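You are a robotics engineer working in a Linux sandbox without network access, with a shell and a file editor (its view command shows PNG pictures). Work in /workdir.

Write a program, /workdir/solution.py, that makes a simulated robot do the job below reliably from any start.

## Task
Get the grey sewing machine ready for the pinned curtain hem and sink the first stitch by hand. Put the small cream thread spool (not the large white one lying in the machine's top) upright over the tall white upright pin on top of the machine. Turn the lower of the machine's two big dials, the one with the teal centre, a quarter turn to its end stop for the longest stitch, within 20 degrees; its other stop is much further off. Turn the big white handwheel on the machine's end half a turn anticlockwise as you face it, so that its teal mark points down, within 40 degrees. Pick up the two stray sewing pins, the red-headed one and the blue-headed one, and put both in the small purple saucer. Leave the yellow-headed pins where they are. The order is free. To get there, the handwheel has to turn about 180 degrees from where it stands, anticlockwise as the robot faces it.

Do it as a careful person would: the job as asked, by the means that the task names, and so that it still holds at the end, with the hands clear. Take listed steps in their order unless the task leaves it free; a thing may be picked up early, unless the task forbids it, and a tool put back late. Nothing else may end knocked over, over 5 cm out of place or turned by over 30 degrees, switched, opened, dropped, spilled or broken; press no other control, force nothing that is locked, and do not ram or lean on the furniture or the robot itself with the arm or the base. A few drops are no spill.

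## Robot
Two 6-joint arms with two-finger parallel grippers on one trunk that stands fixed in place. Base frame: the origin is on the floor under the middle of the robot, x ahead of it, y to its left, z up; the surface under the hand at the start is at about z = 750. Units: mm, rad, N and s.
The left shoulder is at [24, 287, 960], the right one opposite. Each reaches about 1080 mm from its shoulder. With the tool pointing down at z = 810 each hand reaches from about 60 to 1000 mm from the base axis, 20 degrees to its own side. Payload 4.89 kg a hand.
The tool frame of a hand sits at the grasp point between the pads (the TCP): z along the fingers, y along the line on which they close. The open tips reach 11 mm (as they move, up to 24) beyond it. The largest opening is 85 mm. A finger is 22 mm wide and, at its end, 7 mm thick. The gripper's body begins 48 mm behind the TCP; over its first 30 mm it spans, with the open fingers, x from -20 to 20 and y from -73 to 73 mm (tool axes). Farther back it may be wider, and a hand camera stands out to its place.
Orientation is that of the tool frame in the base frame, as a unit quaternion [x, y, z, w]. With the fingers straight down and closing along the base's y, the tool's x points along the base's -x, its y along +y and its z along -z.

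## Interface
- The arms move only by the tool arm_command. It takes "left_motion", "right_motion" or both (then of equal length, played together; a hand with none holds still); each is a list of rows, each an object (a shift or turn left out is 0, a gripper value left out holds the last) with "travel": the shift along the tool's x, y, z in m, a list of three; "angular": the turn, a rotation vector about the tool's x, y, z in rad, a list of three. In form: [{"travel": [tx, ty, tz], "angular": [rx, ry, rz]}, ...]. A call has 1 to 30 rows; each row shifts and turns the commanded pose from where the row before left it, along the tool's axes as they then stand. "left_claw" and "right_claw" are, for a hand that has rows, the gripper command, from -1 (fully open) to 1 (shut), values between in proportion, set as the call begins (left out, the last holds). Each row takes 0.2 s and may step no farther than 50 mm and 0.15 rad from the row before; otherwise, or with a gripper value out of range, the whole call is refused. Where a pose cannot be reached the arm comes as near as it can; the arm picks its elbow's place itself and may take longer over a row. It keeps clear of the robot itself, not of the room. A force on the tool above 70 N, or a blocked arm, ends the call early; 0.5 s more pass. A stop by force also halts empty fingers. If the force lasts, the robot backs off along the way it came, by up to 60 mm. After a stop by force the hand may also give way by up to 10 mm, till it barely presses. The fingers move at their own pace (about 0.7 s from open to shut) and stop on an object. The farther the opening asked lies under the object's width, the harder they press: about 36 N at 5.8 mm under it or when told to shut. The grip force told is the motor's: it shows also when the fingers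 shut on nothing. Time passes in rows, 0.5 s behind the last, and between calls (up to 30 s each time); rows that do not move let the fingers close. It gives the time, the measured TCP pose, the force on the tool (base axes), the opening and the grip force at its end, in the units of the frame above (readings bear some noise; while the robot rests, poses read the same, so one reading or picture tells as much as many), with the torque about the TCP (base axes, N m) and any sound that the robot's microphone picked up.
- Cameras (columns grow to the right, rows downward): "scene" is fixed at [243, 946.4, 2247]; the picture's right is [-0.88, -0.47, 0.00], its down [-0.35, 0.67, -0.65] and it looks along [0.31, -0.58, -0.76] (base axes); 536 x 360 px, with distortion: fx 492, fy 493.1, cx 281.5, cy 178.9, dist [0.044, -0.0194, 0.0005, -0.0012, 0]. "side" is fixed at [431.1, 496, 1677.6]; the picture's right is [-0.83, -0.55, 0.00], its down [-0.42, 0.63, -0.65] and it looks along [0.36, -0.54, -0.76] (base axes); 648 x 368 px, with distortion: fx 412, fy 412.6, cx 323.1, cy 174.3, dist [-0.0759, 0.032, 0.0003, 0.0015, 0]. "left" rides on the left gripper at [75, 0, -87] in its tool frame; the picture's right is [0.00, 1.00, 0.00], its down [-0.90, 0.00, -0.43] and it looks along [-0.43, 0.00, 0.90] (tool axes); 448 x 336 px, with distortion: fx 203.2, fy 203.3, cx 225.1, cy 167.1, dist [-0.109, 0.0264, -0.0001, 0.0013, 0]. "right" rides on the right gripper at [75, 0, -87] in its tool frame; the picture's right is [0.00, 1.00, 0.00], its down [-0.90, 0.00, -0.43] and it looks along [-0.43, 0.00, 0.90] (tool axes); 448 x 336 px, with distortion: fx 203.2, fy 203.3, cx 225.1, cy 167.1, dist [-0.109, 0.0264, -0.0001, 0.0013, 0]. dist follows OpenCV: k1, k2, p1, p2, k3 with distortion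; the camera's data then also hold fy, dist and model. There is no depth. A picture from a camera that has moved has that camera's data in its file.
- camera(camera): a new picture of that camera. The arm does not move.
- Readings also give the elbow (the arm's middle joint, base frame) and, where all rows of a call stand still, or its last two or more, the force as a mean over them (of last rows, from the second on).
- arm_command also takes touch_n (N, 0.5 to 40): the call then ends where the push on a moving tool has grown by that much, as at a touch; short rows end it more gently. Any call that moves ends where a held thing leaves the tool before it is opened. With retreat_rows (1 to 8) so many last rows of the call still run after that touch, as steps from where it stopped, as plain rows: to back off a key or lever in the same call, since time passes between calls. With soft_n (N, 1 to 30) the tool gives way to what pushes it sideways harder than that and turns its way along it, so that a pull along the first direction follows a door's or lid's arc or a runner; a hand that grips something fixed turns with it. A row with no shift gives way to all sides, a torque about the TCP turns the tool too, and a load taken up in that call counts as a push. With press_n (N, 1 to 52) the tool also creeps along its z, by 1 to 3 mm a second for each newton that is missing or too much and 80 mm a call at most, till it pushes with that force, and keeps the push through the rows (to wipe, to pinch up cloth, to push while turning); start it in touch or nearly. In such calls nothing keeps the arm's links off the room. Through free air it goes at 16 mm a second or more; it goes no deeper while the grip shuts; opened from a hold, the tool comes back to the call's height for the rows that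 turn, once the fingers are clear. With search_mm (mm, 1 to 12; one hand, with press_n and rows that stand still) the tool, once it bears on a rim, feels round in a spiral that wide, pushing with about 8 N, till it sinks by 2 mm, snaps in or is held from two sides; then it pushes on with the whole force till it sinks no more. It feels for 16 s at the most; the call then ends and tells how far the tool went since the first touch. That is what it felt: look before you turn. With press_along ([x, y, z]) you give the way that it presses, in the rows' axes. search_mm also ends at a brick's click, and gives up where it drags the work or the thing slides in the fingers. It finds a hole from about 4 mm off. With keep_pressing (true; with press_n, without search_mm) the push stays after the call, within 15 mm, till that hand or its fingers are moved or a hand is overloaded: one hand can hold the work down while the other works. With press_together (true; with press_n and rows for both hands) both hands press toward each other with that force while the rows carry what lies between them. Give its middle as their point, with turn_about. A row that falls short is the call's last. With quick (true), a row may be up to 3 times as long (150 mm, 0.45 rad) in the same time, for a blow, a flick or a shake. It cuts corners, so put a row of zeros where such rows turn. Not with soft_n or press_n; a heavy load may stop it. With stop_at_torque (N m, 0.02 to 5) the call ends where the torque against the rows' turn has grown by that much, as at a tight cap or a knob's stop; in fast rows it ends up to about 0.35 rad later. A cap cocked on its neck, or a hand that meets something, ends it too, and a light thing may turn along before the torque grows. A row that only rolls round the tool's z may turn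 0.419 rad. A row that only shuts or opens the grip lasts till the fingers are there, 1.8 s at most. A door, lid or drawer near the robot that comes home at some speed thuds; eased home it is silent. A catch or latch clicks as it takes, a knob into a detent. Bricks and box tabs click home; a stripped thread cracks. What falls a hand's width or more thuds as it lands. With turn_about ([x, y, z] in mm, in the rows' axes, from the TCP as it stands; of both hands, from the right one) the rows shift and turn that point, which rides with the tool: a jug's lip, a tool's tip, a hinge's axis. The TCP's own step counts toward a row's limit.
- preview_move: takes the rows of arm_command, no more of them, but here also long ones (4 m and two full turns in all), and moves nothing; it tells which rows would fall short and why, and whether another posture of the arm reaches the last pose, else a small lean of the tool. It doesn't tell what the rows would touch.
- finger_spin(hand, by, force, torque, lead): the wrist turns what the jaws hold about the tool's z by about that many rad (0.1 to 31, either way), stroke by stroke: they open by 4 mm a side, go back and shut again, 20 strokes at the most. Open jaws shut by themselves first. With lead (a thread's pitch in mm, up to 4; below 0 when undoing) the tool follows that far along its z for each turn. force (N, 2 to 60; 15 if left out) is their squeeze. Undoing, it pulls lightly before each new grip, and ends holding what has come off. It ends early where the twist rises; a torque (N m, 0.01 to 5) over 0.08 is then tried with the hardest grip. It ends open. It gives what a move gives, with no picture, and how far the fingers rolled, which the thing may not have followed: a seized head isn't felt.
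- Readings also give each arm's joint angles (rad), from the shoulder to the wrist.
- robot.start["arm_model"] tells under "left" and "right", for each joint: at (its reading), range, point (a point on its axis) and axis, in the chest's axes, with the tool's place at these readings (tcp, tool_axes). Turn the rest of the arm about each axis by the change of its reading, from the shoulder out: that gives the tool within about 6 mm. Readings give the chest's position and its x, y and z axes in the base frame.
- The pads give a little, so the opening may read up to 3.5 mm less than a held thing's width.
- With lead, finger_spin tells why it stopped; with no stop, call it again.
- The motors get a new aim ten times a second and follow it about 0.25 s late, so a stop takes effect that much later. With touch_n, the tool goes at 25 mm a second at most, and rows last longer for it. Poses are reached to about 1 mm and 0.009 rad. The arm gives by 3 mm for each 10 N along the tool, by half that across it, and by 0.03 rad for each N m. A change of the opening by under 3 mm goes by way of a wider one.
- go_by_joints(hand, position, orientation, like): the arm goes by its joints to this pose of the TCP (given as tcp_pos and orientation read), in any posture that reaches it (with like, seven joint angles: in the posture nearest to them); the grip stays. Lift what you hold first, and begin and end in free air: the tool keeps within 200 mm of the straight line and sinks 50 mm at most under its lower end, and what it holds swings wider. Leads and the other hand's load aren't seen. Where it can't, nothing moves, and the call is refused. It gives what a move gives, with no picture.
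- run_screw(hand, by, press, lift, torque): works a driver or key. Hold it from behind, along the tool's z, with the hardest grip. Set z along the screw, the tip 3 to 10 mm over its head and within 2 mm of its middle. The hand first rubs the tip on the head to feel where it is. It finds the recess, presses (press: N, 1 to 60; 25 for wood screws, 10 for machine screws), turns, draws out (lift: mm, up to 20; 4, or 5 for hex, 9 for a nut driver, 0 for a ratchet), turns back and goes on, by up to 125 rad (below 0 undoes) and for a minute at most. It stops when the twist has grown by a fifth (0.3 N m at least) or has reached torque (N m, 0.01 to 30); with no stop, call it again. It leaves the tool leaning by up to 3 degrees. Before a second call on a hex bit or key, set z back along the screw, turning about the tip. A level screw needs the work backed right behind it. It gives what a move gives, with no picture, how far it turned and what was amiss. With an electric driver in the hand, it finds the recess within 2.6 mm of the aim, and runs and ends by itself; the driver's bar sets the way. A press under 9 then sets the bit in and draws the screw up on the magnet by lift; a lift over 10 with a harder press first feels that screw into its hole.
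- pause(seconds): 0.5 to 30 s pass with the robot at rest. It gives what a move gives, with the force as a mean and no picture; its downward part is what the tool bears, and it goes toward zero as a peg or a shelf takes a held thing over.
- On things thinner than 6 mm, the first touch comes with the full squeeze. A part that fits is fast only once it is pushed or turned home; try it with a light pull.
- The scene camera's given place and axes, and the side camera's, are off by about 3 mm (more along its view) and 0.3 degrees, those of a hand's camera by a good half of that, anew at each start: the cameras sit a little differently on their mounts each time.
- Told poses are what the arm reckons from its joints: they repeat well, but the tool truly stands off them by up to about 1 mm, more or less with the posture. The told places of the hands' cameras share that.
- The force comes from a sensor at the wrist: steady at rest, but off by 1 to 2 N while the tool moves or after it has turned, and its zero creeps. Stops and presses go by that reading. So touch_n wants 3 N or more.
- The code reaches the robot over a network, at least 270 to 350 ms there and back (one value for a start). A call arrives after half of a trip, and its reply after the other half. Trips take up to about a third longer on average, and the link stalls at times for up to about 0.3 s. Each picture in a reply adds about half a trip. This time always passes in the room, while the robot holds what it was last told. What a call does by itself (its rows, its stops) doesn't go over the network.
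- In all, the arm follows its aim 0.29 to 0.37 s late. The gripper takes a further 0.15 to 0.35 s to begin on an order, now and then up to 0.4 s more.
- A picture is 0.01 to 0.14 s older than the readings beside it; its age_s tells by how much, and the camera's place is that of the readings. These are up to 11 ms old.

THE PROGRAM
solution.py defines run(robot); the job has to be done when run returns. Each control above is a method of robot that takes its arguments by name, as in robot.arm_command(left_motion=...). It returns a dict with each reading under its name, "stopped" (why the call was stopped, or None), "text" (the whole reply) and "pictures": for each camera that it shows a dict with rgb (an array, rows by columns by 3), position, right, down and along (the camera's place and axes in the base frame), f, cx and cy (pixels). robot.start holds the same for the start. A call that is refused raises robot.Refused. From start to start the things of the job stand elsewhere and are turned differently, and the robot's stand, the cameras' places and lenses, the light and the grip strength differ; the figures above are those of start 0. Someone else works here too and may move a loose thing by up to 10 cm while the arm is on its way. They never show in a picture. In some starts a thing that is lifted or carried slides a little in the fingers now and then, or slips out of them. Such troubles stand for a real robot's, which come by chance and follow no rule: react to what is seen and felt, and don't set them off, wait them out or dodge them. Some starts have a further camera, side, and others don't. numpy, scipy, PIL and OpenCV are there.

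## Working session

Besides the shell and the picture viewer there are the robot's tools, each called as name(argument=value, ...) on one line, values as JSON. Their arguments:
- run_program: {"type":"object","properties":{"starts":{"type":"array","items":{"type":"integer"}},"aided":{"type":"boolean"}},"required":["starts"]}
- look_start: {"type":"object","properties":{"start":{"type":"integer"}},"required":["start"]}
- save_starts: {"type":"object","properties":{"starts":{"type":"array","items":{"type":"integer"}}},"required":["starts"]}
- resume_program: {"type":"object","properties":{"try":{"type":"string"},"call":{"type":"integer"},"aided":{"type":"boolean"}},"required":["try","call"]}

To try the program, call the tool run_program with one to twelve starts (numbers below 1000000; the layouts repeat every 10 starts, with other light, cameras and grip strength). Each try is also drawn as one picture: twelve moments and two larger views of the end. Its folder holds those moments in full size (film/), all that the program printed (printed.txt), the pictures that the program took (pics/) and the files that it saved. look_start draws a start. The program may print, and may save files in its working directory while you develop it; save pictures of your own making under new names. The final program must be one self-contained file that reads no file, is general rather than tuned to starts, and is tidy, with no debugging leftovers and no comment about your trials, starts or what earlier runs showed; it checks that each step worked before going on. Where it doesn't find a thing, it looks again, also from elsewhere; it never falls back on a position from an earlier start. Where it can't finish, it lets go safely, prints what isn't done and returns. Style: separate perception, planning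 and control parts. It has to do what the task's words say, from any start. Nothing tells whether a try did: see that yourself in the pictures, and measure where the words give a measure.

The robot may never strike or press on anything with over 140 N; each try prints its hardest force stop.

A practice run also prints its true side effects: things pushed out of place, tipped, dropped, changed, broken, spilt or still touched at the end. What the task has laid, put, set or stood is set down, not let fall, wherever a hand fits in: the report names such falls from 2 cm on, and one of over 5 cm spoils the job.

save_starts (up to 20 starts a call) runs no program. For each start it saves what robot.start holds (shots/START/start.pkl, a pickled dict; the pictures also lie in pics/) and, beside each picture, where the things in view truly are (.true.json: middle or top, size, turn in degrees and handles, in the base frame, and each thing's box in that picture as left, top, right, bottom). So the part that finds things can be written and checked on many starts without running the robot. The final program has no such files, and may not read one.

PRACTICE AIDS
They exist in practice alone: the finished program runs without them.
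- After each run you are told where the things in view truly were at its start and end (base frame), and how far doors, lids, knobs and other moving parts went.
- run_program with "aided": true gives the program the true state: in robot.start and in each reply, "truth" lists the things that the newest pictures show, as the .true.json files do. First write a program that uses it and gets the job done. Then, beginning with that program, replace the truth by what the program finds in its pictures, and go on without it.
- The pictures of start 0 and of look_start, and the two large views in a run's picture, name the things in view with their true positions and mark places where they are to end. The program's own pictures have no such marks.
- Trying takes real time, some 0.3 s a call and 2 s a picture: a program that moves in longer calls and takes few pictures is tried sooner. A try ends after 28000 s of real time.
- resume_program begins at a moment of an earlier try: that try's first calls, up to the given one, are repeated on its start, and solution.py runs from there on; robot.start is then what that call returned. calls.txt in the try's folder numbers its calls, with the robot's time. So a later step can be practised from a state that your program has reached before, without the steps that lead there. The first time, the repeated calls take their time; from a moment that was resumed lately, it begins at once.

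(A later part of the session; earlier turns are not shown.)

```bash
cd /workdir; cat src/00_head.py src/30_ctl.py
```

```text
"""Gets the sewing machine ready: spool on its pin, stitch length dial to its stop,
handwheel half a turn, and the two stray pins into the saucer.

The file has three parts: perception (pictures to places), planning (places to
arm postures and paths) and control (paths to robot calls, and the job's steps).
Lengths are in mm, angles in rad, and places in the base frame unless said otherwise.
"""
import itertools
import math
from collections import namedtuple
from contextlib import suppress
from functools import partial

import cv2
import numpy as np
from scipy.ndimage import gaussian_filter1d
from scipy.spatial.distance import cdist
from scipy.spatial.transform import Rotation

X, Y, Z = np.eye(3)
DEG = math.pi / 180
HANDS = ("left", "right")
TABLE = 750.0
OPEN = 85.0
CAMERA_AT, CAMERA_PITCH = np.array([75.0, 0.0, -87.5]), 25.5 * DEG

# Sizes of the things. Places on the machine are (u, v, h): u runs from the handwheel's
# end toward the needle, v from the handwheel's axis toward the dials, h up from the table.
WHEEL_FACE, WHEEL_RADIUS = np.array([-27.0, 0.0, 226.0]), 34.0
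DIAL_FACE, DIAL_RADIUS, DIAL_HUB_RADIUS = np.array([70.6, 73.5, 133.0]), 34.5, 14.5
UPPER_DIAL_FACE, UPPER_DIAL_RADIUS = np.array([63.5, 74.5, 227.5]), 23.0
POST_SEAT, POST_TIP = np.array([36.9, -35.0, 288.0]), np.array([36.9, -35.0, 345.0])
POST_RADIUS, FELT_RADIUS = 3.0, 16.2
SPOOL_RADIUS, SPOOL_HEIGHT, BORE_RADIUS = 14.5, 56.0, 3.4
THREAD_RADIUS, THREAD_LENGTH = 13.2, 48.0
SAUCER_RADIUS, SAUCER_HEIGHT = 37.5, 14.0
PIN_LENGTH, PIN_HEAD_RADIUS = 39.0, 2.0
PIN_COLOURS = ("red", "blue")

Pose = namedtuple("Pose", "p R")
Spool = namedtuple("Spool", "centre axis")  # the axis points from its foot to its top
Pin = namedtuple("Pin", "head shaft")  # the shaft points from its head to its point
Saucer = namedtuple("Saucer", "foot")


def unit(v):
    return v / np.linalg.norm(v, axis=-1, keepdims=True)


def turn(axis, angle):
    """Rotation matrix about a unit axis; an array of angles gives a stack of them."""
    return Rotation.from_rotvec(np.multiply.outer(angle, axis)).as_matrix()


def heading(azimuth, dip=0.0):
    """Unit vector toward an azimuth, dipping below the horizontal."""
    return np.array([math.cos(azimuth) * math.cos(dip), math.sin(azimuth) * math.cos(dip), -math.sin(dip)])


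def bearing(v):
    """The azimuth of a vector."""
    return math.atan2(v[1], v[0])


def wrap(angle):
    return (angle + math.pi) % (2 * math.pi) - math.pi


def shifted(pose, by):
    return Pose(pose.p + by, pose.R)


def swung(pose, centre, axis, angle):
    """The pose after a turn about the axis through centre."""
    R = turn(axis, angle)
    return Pose(centre + R @ (pose.p - centre), R @ pose.R)


def in_hand(pose, thing):
    """A spool or pin, restated in the tool frame."""
    return type(thing)(pose.R.T @ (thing[0] - pose.p), pose.R.T @ thing[1])


def in_room(pose, thing):
    return type(thing)(pose.p + thing[0] @ pose.R.T, thing[1] @ pose.R.T)


def stands(spool):
    return abs(spool.axis[2]) > 0.7


class Machine:
    """Where the sewing machine stands."""

    def __init__(self, x, y, yaw, z=TABLE):
        self.origin, self.yaw = np.array([x, y, z]), yaw
        self.axes = turn(Z, yaw)
        self.u, self.v = self.axes[:, 0], self.axes[:, 1]

    def place(self, local):
        return self.origin + np.asarray(local, float) @ self.axes.T

    def local(self, points):
        return (points - self.origin) @ self.axes


# ======================================================================================
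# Control
# ======================================================================================

class Trouble(Exception):
    """A step could not go on as planned."""
    weight = 1  # how many of a step's tries it uses up


class OutOfReach(Trouble):
    """No arm can get there."""
    weight = 3


class Missing(Trouble):
    """A search of the whole table didn't show the thing."""
    weight = 10


class Body:
    """Moves the arm that is at work, works its gripper and takes pictures."""

    def __init__(self, robot):
        self.robot, self.reading, self.hand = robot, robot.start, "right"
        self.arms = {hand: Arm(hand, robot.start) for hand in HANDS}
        self.mounts = {hand: [] for hand in HANDS}
        self.held = None  # the loose thing in the working hand, in its tool frame
        self.lost_at = None  # about where a thing last went missing

    def pose(self, hand=None):
        hand = hand or self.hand
        return Pose(np.array(self.reading[hand + "_tcp_pos"], float),
                    Rotation.from_quat(self.reading[hand + "_orientation"]).as_matrix())

    def joints(self, hand=None):
        return np.delete(self.reading[(hand or self.hand) + "_joint angles"], 2)

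    def width(self, hand=None):
        return float(np.clip(self.reading[(hand or self.hand) + "_width"], 0, OPEN))

    def view(self, camera, picture):
        """The picture as a View; one that shows the open gripper also tells where its camera truly sits."""
        if camera not in HANDS:
            return View(picture)
        pose, mounts = self.pose(camera), self.mounts[camera]
        mount = find_mount(picture, pose) if len(mounts) < 3 and self.width(camera) > OPEN - 1 else None
        if mount is not None:
            mounts.append(mount)
        return View(picture, pose.p + pose.R @ np.median(mounts, axis=0) if mounts else None)

    def look(self, camera=None):
        camera = camera or self.hand
        return self.view(camera, self.robot.camera(camera=camera)["pictures"][camera])

    def follow(self, poses, width=None, **options):
        """Plays one row for each pose. Returns why the motion ended early, or None."""
        if width is not None:
            options[self.hand + "_claw"] = float(np.clip(1 - 2 * width / OPEN, -1, 1))
        for first in range(0, len(poses), 30):
            way = [self.pose()] + poses[first:first + 30]
            rows = [{"travel": (a.R.T @ (b.p - a.p) / 1000).tolist(),
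                     "angular": Rotation.from_matrix(a.R.T @ b.R).as_rotvec().tolist()} for a, b in zip(way, way[1:])]
            try:
                self.reading = self.robot.arm_command(**{self.hand + "_motion": rows}, **options)
            except self.robot.Refused as refusal:
                raise Trouble(f"a move was refused ({refusal})") from refusal
            if self.held and self.width() < 0.4:
                self.held, self.lost_at = None, way[len(way) // 2].p if not self.reading["stopped"] else self.pose().p
                raise Trouble("it slipped from the fingers")
            if self.reading["stopped"]:
                return self.reading["stopped"]
        return None

    def move(self, poses, width=None):
        """Follows poses through what should be free air."""
        stopped = self.follow(poses, width)
        if stopped or np.linalg.norm(self.pose().p - poses[-1].p) > 20:
            raise Trouble(stopped or "the arm fell short of its aim")

    def line(self, goal, speed=100.0, width=None):
        """Moves straight to goal at about speed mm/s."""
        self.move(between(self.pose(), goal, 0.2 * speed, 0.1), width)

    def feel(self, goal, force, speed=25.0):
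        """Moves straight toward goal. Returns whether a touch of that force ended the move."""
        return bool(self.follow(between(self.pose(), goal, 0.2 * speed, 0.1), touch_n=force))

    def press_down(self, force, **options):
        pose = self.pose()
        self.follow([pose] * 3, press_n=force, press_along=(pose.R.T @ -Z).tolist(), **options)

    def grip(self, width):
        """Opens or shuts the fingers. Returns the opening that they come to."""
        self.follow([self.pose()], width)
        return self.width()

    def let_go(self, width, away):
        self.held = None
        self.grip(width)
        self.line(away)

    def set_down(self):
        """Lowers what is held onto whatever is under the hand, and lets go."""
        start = self.pose()
        self.feel(shifted(start, (TABLE - start.p[2]) * Z), 3)
        self.let_go(self.width() + 16, start)

    def along(self, route, width=None, speed=170.0):
        """Moves through a list of postures."""
        arm, poses = self.arms[self.hand], []
        for a, b in zip(route, route[1:]):
            fine = arm.poses(np.linspace(a, b, 21))
            shift = max(np.linalg.norm(g.p - f.p) for f, g in zip(fine, fine[1:]))
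            spin = max(Rotation.from_matrix(f.R.T @ g.R).magnitude() for f, g in zip(fine, fine[1:]))
            count = math.ceil(max(20 * shift / (0.2 * speed), 20 * spin / 0.125, np.abs(b - a).max() / 0.14, 1))
            poses += arm.poses(np.linspace(a, b, count + 1))[1:]
        self.move(poses, width)


class Bench:
    """Keeps what is known of the work place, takes the arms around it and looks for things on it."""

    def __init__(self, body):
        self.body, self.machine = body, None
        self.seen = {}  # the loose things on the table, as last seen
        self.doubted = None  # where a thing didn't show just before a grip
        self.spool_placed = False

    def room(self, hand, touching=None):
        """The room as it is for that hand once it is at work; touching names the thing that it may meet."""
        other = HANDS[hand == "left"]
        posture = self.body.joints(other) if hand == self.body.hand else PARKED
        return Room(self.body.arms[hand], self.machine, self.body.arms[other].balls(posture, OPEN),
                    self.loose_balls(touching), self.spool_placed, touching)

    def loose_balls(self, without=None):
        return [ball for name, thing in self.seen.items() if name != without for ball in cover(thing)]

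    def use(self, hand):
        """Puts that hand to work; the other waits parked."""
        if hand != self.body.hand:
            self.park()
            self.body.hand = hand

    def park(self):
        self.go_posture(PARKED, OPEN)

    def go_posture(self, posture, width=None):
        body = self.body
        route = self.room(body.hand).route(body.joints(), posture, max(body.width(), width or 0), 15 if isinstance(body.held, Pin) else 28)
        if route is None:
            raise OutOfReach("there is no clear way for the arm")
        body.along(route, width)

    def go(self, pose, width=None):
        self.go_posture(self.body.arms[self.body.hand].joints([pose])[0], width)

    def choose(self, options, width, finger_gap=2.0, touching=None):
        """The poses of the best option. Where only the other hand can follow one and nothing is held, that hand takes over."""
        for hand in sorted(HANDS, key=lambda hand: hand != self.body.hand)[:1 if self.body.held else 2]:
            option = self.room(hand, touching).choose(options, width, finger_gap)
            if option:
                self.use(hand)
                return option.poses
        raise OutOfReach("it is out of reach")

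    def see(self, options):
        """A picture from the best of some camera poses."""
        pose, = self.choose(options, OPEN, 20)
        self.go(pose, None if self.body.held else OPEN)
        return self.body.look()

    def see_machine(self, part, azimuth, dip, distance):
        """A picture of a place on the machine, toward an azimuth counted from the machine's (degrees)."""
        return self.see(view_options(self.machine.place(part), self.machine.yaw / DEG + azimuth, dip, distance))

    def see_table(self, spot, aside, dip, distance):
        """A picture of a spot on the table, toward an azimuth counted from the line from the shoulder (degrees)."""
        toward = bearing(spot - self.body.arms[self.body.hand].base) / DEG
        return self.see(view_options(spot, toward + aside, dip, distance))

    def first_views(self):
        """The pictures of the start; after them, new ones with the arms out of the way; after those, ones from a hand."""
        pictures = self.body.robot.start["pictures"]
        views = {camera: self.body.view(camera, picture) for camera, picture in pictures.items()}
        fixed = [camera for camera in views if camera not in HANDS]
        yield from (views[camera] for camera in fixed)
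        self.use("left")
        self.park()
        yield from (self.body.look(camera) for camera in fixed)
        for y in (-200, 200):
            yield self.see_table(np.array([750, y, TABLE + 100]), 0, 45, 600)

    def locate_machine(self):
        """Finds the machine roughly from afar, then exactly from a corner that shows handwheel, dials and post."""
        for view in self.first_views():
            rough = find_machine(view, (750, 0), 600)
            if rough:
                self.machine = rough
                self.use("left")
                exact = find_machine(self.see_machine([40, 30, 190], -35, 25, 330), rough.place(DIAL_FACE), 60)
                if exact:
                    self.machine = exact
                    return
        raise Trouble("the sewing machine was not found")

    def scan(self, spot):
        """Looks down on the table about spot and notes the loose things there."""
        view = self.see_table(spot, 0, 75, 240)
        for name, finder in FINDERS.items():
            thing = None if name == "spool" and self.spool_placed else finder(view, spot, 220)
            if thing and not hidden_by(self.machine, view.eye, thing[0]):
                self.seen[name] = thing

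    def inspect(self, name, aside=0):
        """Looks closely at where a thing was last seen, and follows it if it has moved. Returns whether it is there."""
        for _ in range(3):
            if name not in self.seen:
                break
            place = self.seen[name][0]
            view = self.see_table(place, aside, 63, 190 if name == "spool" else 165)
            if self.check(name, view, 45):
                return True
        return False

    def check(self, name, view, leeway):
        """Updates a thing's place from a picture that should show it. Returns whether it has stayed within leeway."""
        place = self.seen.pop(name)[0]
        thing = FINDERS[name](view, place, 30) or FINDERS[name](view, place, 140)
        if not thing:
            self.body.lost_at = place
            return False
        self.seen[name] = thing
        return np.linalg.norm(thing[0] - place) <= leeway

    def last_look(self, name, leeway):
        """From just above a thing: how far it lies from where it was seen.

        It can be hard to make out from here, so a thing that was doubted before and has lain still since counts as there.
        """
        thing = self.seen[name]
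        if not self.check(name, self.body.look(), leeway):
            if self.doubted is None or np.linalg.norm(self.doubted - thing[0]) > leeway:
                self.doubted = thing[0]
                raise Trouble(f"the {name} is not seen where it was")
            self.seen[name] = thing
        self.doubted = None
        return self.seen[name][0] - thing[0]

    def seek(self, name):
        """Returns a thing as seen from close by; searches the table if it isn't where it was last seen."""
        with suppress(OutOfReach):
            if self.inspect(name):
                return self.seen[name]
        for spot, aside in zip(search_spots(self.machine, self.body.lost_at), itertools.cycle((0, -40, 40))):
            with suppress(OutOfReach):
                self.scan(spot)
                if self.inspect(name, aside):
                    return self.seen[name]
        raise Missing(f"the {name} is nowhere to be seen")
```

```bash
cd /workdir; cat src/25_plan.py src/20_kin.py
```

```text
def view_options(target, azimuth, dip, distance, leeway=45):
    """Camera poses on target, the cheaper the nearer to the wished one (angles in degrees)."""
    steps = [step for step in (0, -10, 10, -20, 20, -32, 32, -45, 45) if abs(step) <= leeway]
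    return [Option(0.5 * abs(aside) + abs(lower) + 0.2 * back,
                   [viewing(target, (azimuth + aside) * DEG, (dip + lower) * DEG, distance + back)])
            for aside, lower, back in itertools.product(steps, steps, (0, 40, 90)) if 0 <= dip + lower <= 90]


def knob_grip(face, outward, tilt, clock, depth):
    """Grip across a knob's rim that reaches depth behind its face.

    The hand leans off the knob's axis by tilt, toward the clock angle (clockwise from the top).
    """
    z, y = -math.cos(tilt) * outward - math.sin(tilt) * Z, np.cross(outward, Z)
    tip = tip_reach(2 * DIAL_RADIUS)
    out = (tip - 4.5) * math.cos(tilt) + 6.5 * math.sin(tilt) + 4.5 - depth
    pose = Pose(face + out * outward + (tip - 9) * math.sin(tilt) * Z, np.column_stack([np.cross(y, z), y, z]))
    return swung(pose, face, -outward, clock)


def plan_strokes(room, face, outward, depth, angle):
    """How to turn a knob clockwise by angle in the fewest strokes: (tilt, first clock angle, stroke), or None."""
    clocks, plans = np.arange(-180, 181, 3) * DEG, []
    for tilt in np.array([0, 8, 15, 22, 30, 35, 40, 45, 52, 60]) * DEG:
        grips = [knob_grip(face, outward, tilt, clock, depth) for clock in clocks]
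        usable = [room.slack([grip, shifted(grip, 30 * outward)], 80.0) >= 0 for grip in grips]
        for good, run in itertools.groupby(zip(usable, clocks), key=lambda pair: pair[0]):
            run = [clock for _, clock in run]
            span = run[-1] - run[0]
            if good and span > 4 * DEG:
                strokes = math.ceil(abs(angle) / span)
                stroke, spare = angle / strokes, span - abs(angle) / strokes
                reserve = min(spare / 2, 15 * DEG)
                middle = np.clip(-stroke / 2, run[0] + abs(stroke) / 2 + reserve, run[-1] - abs(stroke) / 2 - reserve)
                plans.append((strokes + 0.5 * tilt - 15 * min(reserve, 5 * DEG), tilt, middle - stroke / 2, stroke))
    return min(plans)[1:] if plans else None


def search_spots(machine, near=None):
    """Places from which to look the table over: the likeliest first, or the nearest to where a thing went missing."""
    spots = [machine.place([u, v, 0]) for u, v in ((0, 260), (-30, 460), (-130, 340), (80, 390), (100, 200), (-160, 160),
                                                   (90, 560), (-170, 0), (210, 260), (210, 460), (-280, 300), (-160, 560),
                                                   (-290, 80), (-290, 500), (-40, 140))]
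    if near is None:
        return spots
    return [np.append(near[:2], TABLE)] + sorted(spots, key=lambda spot: np.linalg.norm(spot - near))


def hidden_by(machine, eye, place):
    """Whether the machine stands before a place, so that what seems to lie there is a part of the machine."""
    sight = machine.local(np.linspace(eye, place, 60))
    return any(box_distance(sight, *Room.MACHINE[part]).min() < -3 for part in ("bed", "body"))


def cover(thing):
    """Balls (centre, radius) that cover a loose thing."""
    if isinstance(thing, Spool):
        return [(thing.centre + along * thing.axis, SPOOL_RADIUS + 4) for along in (-17, 0, 17)]
    if isinstance(thing, Saucer):
        return [(thing.foot + (SAUCER_RADIUS - 7) * heading(azimuth * DEG) + 8 * Z, 8) for azimuth in range(0, 360, 20)]
    return [(thing.head + along * thing.shaft, 5) for along in np.linspace(0, PIN_LENGTH, 6)]


def free_spots(machine, balls):
    """Places on the open table before the machine that are clear of loose things, the roomiest first."""
    def space(spot):
        return min([np.linalg.norm(spot - centre) - radius for centre, radius in balls] + [90])

    spots = [machine.place([u, v, 0]) for u, v in grid([-130, -90, -170, -50], [270, 230, 310, 350, 390])]
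    return sorted((spot for spot in spots if space(spot) > 40), key=space, reverse=True)


def end_views(spool):
    """Camera poses that look slantwise at either end of a lying spool."""
    along = bearing(spool.axis) / DEG
    foot, top = spool_ends(spool)
    return view_options(foot, along, 40, 150) + view_options(top, along + 180, 40, 150)


def girth(held):
    """How wide a held spool is between the pads."""
    return SPOOL_HEIGHT if abs(held.axis[1]) > 0.7 else 2 * SPOOL_RADIUS


def spool_grip(spool, azimuth, tilt, short=0):
    """The way (above, on it, lifted) to take the spool with a leaning hand; one that stops short takes it by its near part."""
    R = leaning(azimuth * DEG, tilt * DEG)
    p = spool.centre - (5 + 1.5 * short) * (spool.axis @ R[:, 2]) * spool.axis - (9 + short) * R[:, 2]
    p[2] = max(p[2], TABLE + 4 - tip_reach(2 * SPOOL_RADIUS) * R[2, 2] + 11 * abs(R[2, 0]))
    return [Pose(p - 70 * R[:, 2], R), Pose(p, R), Pose(p + 25 * Z - 25 * R[:, 2], R)]


def spool_holds(spool):
    """The holds that the spool offers, the best first: each as the spool in the tool frame and the ways to it.

    A standing spool is taken from any side. A lying one is taken across its thread or else
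    by its two ends; where the hand has to come askew, the closing pads turn it straight.
    """
    if stands(spool):
        groups = [[Option(0.0, spool_grip(spool, azimuth, tilt, short)) for azimuth in range(-180, 180, 5)]
                  for short, tilt in itertools.product((0, 10), (30, 35, 25, 20, 10, 45, 52, -45, -52))]
    else:
        along = bearing(spool.axis) / DEG
        groups = [[Option(0.3 * abs(skew) + short, spool_grip(spool, along + quarter + flip + skew, side * tilt, short))
                   for skew, short in itertools.product(skews, (0, 5, 10))]
                  for quarter, skews in ((0, (0, -10, 10, -20, 20, -30, 30)), (90, (0, -8, 8, -16, 16)))
                  for tilt, side, flip in itertools.product((5, 20, 35, 52, 45, 60), (1, -1), (0, 180))]
    return [(in_hand(options[0].poses[1], spool), options) for options in groups]


def untried(options, missed):
    """Those ways to a grip that differ clearly from the grips that have missed."""
    return [option for option in options if all(len(between(option.poses[1], grip, 20, 25 * DEG)) > 1 for grip in missed)]


def suits_post(held):
    """Whether a hold leaves the spool's foot free and in the camera's sight."""
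    return held.axis @ heading(math.pi, 60 * DEG) > math.cos(6 * DEG) and held.centre[2] < 20


def spool_settings(held, goal, rise):
    """Ways (near, above, down, withdrawn) to set the held spool down as goal, coming from rise above it."""
    aligned = Rotation.align_vectors([goal.axis], [held.axis])[0].as_matrix()
    options = []
    for R in turn(goal.axis, np.arange(0, 360, 5) * DEG) @ aligned:
        if R[2, 2] < -0.45:
            down = Pose(goal.centre - R @ held.centre, R)
            above = shifted(down, rise * Z)
            options.append(Option(30 * abs(R[2, 1]), [shifted(above, -25 * R[:, 2]), above, down, shifted(down, -65 * R[:, 2])]))
    return options


def resting_places(machine, balls):
    """Where the spool can wait for a better hold: upright on the free table, or lying there with its top toward the arms."""
    spots = free_spots(machine, balls)[:3]
    return ([Spool(spot + SPOOL_HEIGHT / 2 * Z, Z) for spot in spots]
            + [Spool(spot + SPOOL_RADIUS * Z, heading(azimuth * DEG)) for azimuth in (150, 110, 250) for spot in spots])


def pin_grips(pin):
    """Ways (above, on the table) to pinch a pin's head between the very fingertips."""
    options, along = [], bearing(pin.shaft)
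    for flip, skew, tilt in itertools.product((0, 180), (0, -15, 15, -30, 30, -45, 45), range(-40, 41, 5)):
        R = leaning(along + (flip + skew) * DEG, tilt * DEG)
        # The head goes to the pad's low corner, or, with a level pad, to the side where the shaft leaves it.
        inset = min(7.0, 0.75 / math.tan(abs(tilt) * DEG) - 0.75 * math.tan(abs(tilt) * DEG)) if tilt else 7.0
        side = np.sign(tilt) if tilt else np.sign(pin.shaft @ R[:, 0])
        corner = pin.head - PIN_HEAD_RADIUS * Z + side * inset * unit(R[:, 0] * [1, 1, 0])
        grip = Pose(corner - R @ [11 * side, 0, tip_reach(10.0)], R)
        options.append(Option(abs(tilt) + 0.25 * abs(skew) + flip / 60, [shifted(grip, -36 * R[:, 2]), grip]))
    return options


def pin_releases(held, saucer, others):
    """Ways (above, low in the saucer) to let a held pin go on the saucer's floor, beside the pins that lie there."""
    options, along = [], np.linspace(0, PIN_LENGTH, 14)[:, None]
    lowest = np.array([[11, 0, tip_reach(10.0)], [-11, 0, tip_reach(10.0)], held.head + PIN_LENGTH * held.shaft])
    for azimuth, tilt in itertools.product(range(-180, 180, 15), range(-50, 51, 5)):
        R = leaning(azimuth * DEG, tilt * DEG)
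        for aside in (-4.5, 4.5):
            p = saucer.foot + R @ (aside * Y - held.head - 13 * held.shaft)
            p[2] = TABLE + 11.5 - (lowest @ R.T)[:, 2].min()
            line = p + (held.head + along * held.shaft) @ R.T
            apart = min([cdist(line[:, :2], (other.head + along * other.shaft)[:, :2]).min() for other in others] + [7])
            cost = line[:, 2].mean() - TABLE + 0.1 * abs(tilt) - 0.5 * apart
            options.append(Option(cost, [Pose(p - 26 * R[:, 2], R), Pose(p, R)]))
    return options


# ======================================================================================
# Planning
# ======================================================================================

DOWN = np.diag([-1.0, 1.0, -1.0])
PARKED = np.array([-0.05, -0.45, 1.45, 1.0, 1.57, 0.0])

Option = namedtuple("Option", "cost poses")


def tip_reach(width):
    """How far the fingertips stand beyond the TCP; they swing on 57.5 mm links."""
    return math.sqrt(57.5 ** 2 - (width / 2 - 5.5) ** 2) - 33.0


def leaning(azimuth, tilt, roll=0.0):
    """Tool axes, tilted from straight down toward an azimuth; at roll 0 the camera is behind."""
    return turn(Z, azimuth) @ turn(Y, -tilt) @ DOWN @ turn(Z, roll)


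def viewing(target, azimuth, dip, distance, roll=0.0):
    """The pose from which the hand's camera looks at target."""
    R = turn(heading(azimuth, dip), roll) @ leaning(azimuth, math.pi / 2 - dip - CAMERA_PITCH)
    return Pose(target - distance * heading(azimuth, dip) - R @ CAMERA_AT, R)


def between(a, b, step=15.0, twist=0.06):
    """Poses along the straight way from a to b, without a."""
    spin = Rotation.from_matrix(a.R.T @ b.R).as_rotvec()
    n = max(1, math.ceil(np.linalg.norm(b.p - a.p) / step), math.ceil(np.linalg.norm(spin) / twist))
    parts = np.arange(1, n + 1) / n
    turns = Rotation.from_rotvec(np.outer(parts, spin)).as_matrix()
    return [Pose(a.p + t * (b.p - a.p), a.R @ R) for t, R in zip(parts, turns)]


def hand_balls(width):
    """Balls (x, y, z, radius in the tool frame) that cover the hand; the fingers' come first."""
    tip, half = tip_reach(width), width / 2
    finger = [(6.5, half + 3.5, tip - 4.5, 4.5), (-6.5, half + 3.5, tip - 4.5, 4.5), (0, half + 5, tip - 16, 10),
              (0, half + 7, tip - 31, 12), (0, half + 14, tip - 50, 19), (0, 0.4 * half + 38, -58, 21), (0, 40, -80, 21)]
    body = [(0, 0, -85, 36), (0, 0, -112, 43), (0, 0, -145, 44), (0, 0, -180, 44), (0, 0, -215, 44), (0, 0, -255, 44),
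            (-42, 0, -102, 28), (55, 0, -113, 20), (81, 10, -100, 23), (81, -10, -100, 23)]
    return np.array([(x, side * y, z, r) for x, y, z, r in finger for side in (1, -1)] + body, float)


class Arm:
    """Kinematics of one arm, elbow up. The left arm is reckoned as the mirror image of the right."""
    UPPER, FORE, SIDE, WRIST, HAND = 425.0, 392.0, 134.0, 100.0, 242.0

    def __init__(self, hand, start):
        model = start["arm_model"][hand]
        self.mirror = np.array([1.0, -1.0 if hand == "left" else 1.0, 1.0])
        self.base = np.add(start["chest position"], model["point"][0])
        self.low, self.high = (np.delete(model["range"], 2, axis=0) + [0.12, -0.12]).T
        self.low[2], self.high[2] = 0.13, 2.6
        self.low[4], self.high[4] = 0.35, 2.65

    def joints(self, poses):
        """Joint angles for each pose; NaN where it is out of reach."""
        p = (np.array([pose.p for pose in poses]) - self.base) * self.mirror
        R = np.array([pose.R for pose in poses]) * np.outer(self.mirror, self.mirror)
        wrist = p - self.HAND * R[:, :, 2]
        radius = np.hypot(wrist[:, 0], wrist[:, 1])
        with np.errstate(invalid="ignore"):
            pan = np.arctan2(wrist[:, 1], wrist[:, 0]) - np.arcsin(np.minimum(self.SIDE / radius, 1))
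            R = turn(Z, -pan) @ R
            swing = np.arccos(np.clip(R[:, 1, 2], -1, 1))
            pitch = np.arctan2(-R[:, 0, 2], -R[:, 2, 2])
            out = np.sqrt(radius ** 2 - self.SIDE ** 2) - self.WRIST * np.cos(pitch)
            up = wrist[:, 2] + self.WRIST * np.sin(pitch)
            elbow = np.arccos((out ** 2 + up ** 2 - self.UPPER ** 2 - self.FORE ** 2) / (2 * self.UPPER * self.FORE))
        lift = np.arctan2(out, up) - np.arctan2(self.FORE * np.sin(elbow), self.UPPER + self.FORE * np.cos(elbow))
        rest = (turn(Y, pitch) @ turn(X, math.pi / 2 - swing) @ DOWN).transpose(0, 2, 1) @ R
        q = np.column_stack([pan, lift, elbow, lift + elbow - pitch, swing, np.arctan2(rest[:, 1, 0], rest[:, 0, 0])])
        q[~np.all((q >= self.low) & (q <= self.high), axis=1)] = np.nan
        return q

    def _chain(self, q):
        """Elbow, wrist joint, wrist centre and the arm plane's normal (mirrored, from the base), and the tool axes."""
        pan = turn(Z, q[:, 0])
        pitch = pan @ turn(Y, q[:, 1] + q[:, 2] - q[:, 3])
        elbow = self.UPPER * (pan @ turn(Y, q[:, 1]))[:, :, 2]
        knuckle = elbow + self.FORE * (pan @ turn(Y, q[:, 1] + q[:, 2]))[:, :, 2]
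        wrist = knuckle + self.SIDE * pan[:, :, 1] + self.WRIST * pitch[:, :, 0]
        return elbow, knuckle, wrist, pan[:, :, 1], pitch @ turn(X, math.pi / 2 - q[:, 4]) @ DOWN @ turn(Z, q[:, 5])

    def poses(self, q):
        _, _, wrist, _, R = self._chain(np.atleast_2d(q))
        p = self.base + (wrist + self.HAND * R[:, :, 2]) * self.mirror
        return [Pose(*pose) for pose in zip(p, R * np.outer(self.mirror, self.mirror))]

    def balls(self, q, width):
        """Centres (posture by ball by 3) and radii of balls that cover the hand, then the arm's links."""
        elbow, knuckle, wrist, side, R = self._chain(np.atleast_2d(q))
        hand = hand_balls(width)
        centres = [(wrist + self.HAND * R[:, :, 2])[:, None] + np.einsum("nij,kj->nki", R, hand[:, :3])]
        radii = [hand[:, 3]]
        for a, b, radius, count in ((knuckle + 134 * side, wrist, 46, 4), (knuckle - 28 * side, knuckle + 95 * side, 50, 4),
                                    (elbow + 7 * side, knuckle + 7 * side, 42, 14), (elbow + 20 * side, elbow + 150 * side, 62, 4),
                                    (138 * side, elbow + 138 * side, 55, 9)):
            centres.append(a[:, None] + np.linspace(0, 1, count)[:, None] * (b - a)[:, None])
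            radii.append(np.full(count, radius))
        return self.base + np.concatenate(centres, axis=1) * self.mirror, np.concatenate(radii)

    def strain(self, q):
        """A cost for postures with a joint near its limit or a far-turned wrist."""
        to_limit = np.minimum(q - self.low, self.high - q).min(axis=-1)
        return 50 * np.maximum(0, 0.15 - to_limit) + np.abs(q[..., 5]) + np.abs(q[..., 4] - math.pi / 2)


def box_distance(points, low, high):
    outside = np.maximum(np.asarray(low) - points, points - np.asarray(high))
    return np.linalg.norm(np.maximum(outside, 0), axis=-1) + np.minimum(outside.max(axis=-1), 0)


class Room:
    """What one arm has to keep clear of: table, machine, the things behind it, loose things and the other arm."""
    MACHINE = {"bed": ((0, -62, 0), (328, 93, 85)), "body": ((0, -62, 0), (332, 54, 286)),
               "wheel": ((-28, -34, 192), (0, 34, 260)), "dial": ((36, 54, 98), (105, 81, 168)),
               "upper dial": ((36, 54, 202), (89, 74, 254)), "winder": ((5, -5, 286), (95, 28, 307)),
               "large spool": ((75, -58, 286), (285, 28, 307)), "post": ((33, -39, 286), (41, -31, 346)),
               "plug": ((-110, -60, 0), (0, -10, 50)), "hem": ((185, 54, 0), (380, 170, 85)),
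               "levers": ((180, 54, 200), (330, 72, 270))}
    SPOOL_ON_POST = {"post": ((22, -50, 286), (52, -20, 346))}
    # The monitor and the dress forms stand in a row behind the machine, square to the table.
    BACKDROP_TURN = 10.3 * DEG
    BACKDROP = (((-432, -290, 0), (20, -150, 427)), ((-325, -290, 0), (-90, -95, 25)), ((20, -600, 0), (400, -190, 480)))
    FINGERS, HAND = 14, 24

    def __init__(self, arm, machine, other_balls, loose=(), spool_placed=False, touching=None):
        self.arm, self.machine, self.other = arm, machine, other_balls
        self.loose = list(loose)
        self.boxes = {**self.MACHINE, **(self.SPOOL_ON_POST if spool_placed else {})}
        self.boxes.pop(touching, None)

    def gaps(self, q, width):
        """Free space around each ball of the arm, posture by ball."""
        centres, radii = self.arm.balls(q, width)
        gap = centres[..., 2] - TABLE
        gap[:, self.FINGERS:] -= 20
        if self.machine is not None:
            local = self.machine.local(centres)
            square = local @ turn(Z, self.BACKDROP_TURN)
            for points, boxes in ((local, self.boxes.values()), (square, self.BACKDROP)):
                for low, high in boxes:
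                    gap = np.minimum(gap, box_distance(points, low, high))
        for centre, radius in self.loose:
            gap = np.minimum(gap, np.linalg.norm(centres - centre, axis=-1) - radius)
        others, other_radii = self.other
        apart = cdist(centres.reshape(-1, 3), others[0]) - other_radii - 25
        gap = np.minimum(gap, apart.min(axis=1).reshape(gap.shape))
        camera, forearm = slice(self.HAND - 2, self.HAND), slice(self.HAND + 4, self.HAND + 22)
        own = np.linalg.norm(centres[:, camera, None] - centres[:, None, forearm], axis=-1) - radii[forearm]
        gap[:, camera] = np.minimum(gap[:, camera], own.min(axis=2))
        return gap - radii

    def slack(self, poses, width, finger_gap=2.0):
        """By how much a run of poses keeps more than the needed distance; -inf if the arm can't follow it."""
        q = self.arm.joints(poses)
        if np.isnan(q).any() or np.abs(np.diff(q, axis=0)).max(initial=0) > 1.2:
            return -math.inf
        gap = self.gaps(q, width).min(axis=0)
        return min(gap[:self.FINGERS].min() - finger_gap, gap[self.FINGERS:self.HAND].min() - 8, gap[self.HAND:].min() - 20)

    def choose(self, options, width, finger_gap=2.0):
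        """The cheapest Option that the arm can follow, or None; tight spots and strained postures cost extra."""
        if not options:
            return None
        q = self.arm.joints([pose for option in options for pose in option.poses]).reshape(len(options), -1, 6)
        costs = np.array([option.cost for option in options]) + self.arm.strain(q).max(axis=1)
        best = None
        for index in np.argsort(costs):
            if np.isnan(costs[index]) or (best is not None and costs[index] >= best.cost):
                break
            slack = self.slack(options[index].poses, width, finger_gap)
            cost = costs[index] + 0.5 * max(0.0, 12 - slack)
            if slack >= 0 and (best is None or cost < best.cost):
                best = Option(cost, options[index].poses)
        return best

    def route(self, start, goal, width, margin):
        """A list of postures whose straight joins keep clear of the room, or None."""
        ends = self.gaps(np.array([start, goal]), width)

        def free(a, b):
            q = np.linspace(a, b, 2 + int(np.abs(b - a).max() / 0.03))
            need = np.full((len(q), ends.shape[1]), margin)
            for end, gap in zip((start, goal), ends):
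                need = np.minimum(need, gap - 3 + 40 * np.abs(q - end)[:, :3].max(axis=1, keepdims=True))
            return bool(np.all(self.gaps(q, width) >= need))

        if free(start, goal):
            return [start, goal]
        random = np.random.default_rng(0)

        def near(centre, spread):
            q = centre + spread * (random.normal(size=6) * [0.6, 0.6, 0.8, 0.8, 0.6, 0] - [0, 0.8, 0, 0, 0, 0])
            return np.clip(q, self.arm.low, self.arm.high)

        exits, entries = [start], [goal]
        for spread in np.linspace(0.1, 0.7, 150):
            part = random.uniform(0, 0.5)
            a, b = near(start + part * (goal - start), spread), near(goal + part * (start - goal), spread)
            if free(start, a):
                exits.append(a)
                for entry in [goal] + entries[:0:-1][:4]:
                    if free(a, entry):
                        return [start, a, entry, goal]
            if free(b, goal):
                entries.append(b)
                for way_out in [start] + exits[:0:-1][:4]:
                    if free(way_out, b):
                        return [start, way_out, b, goal]
        return None
```

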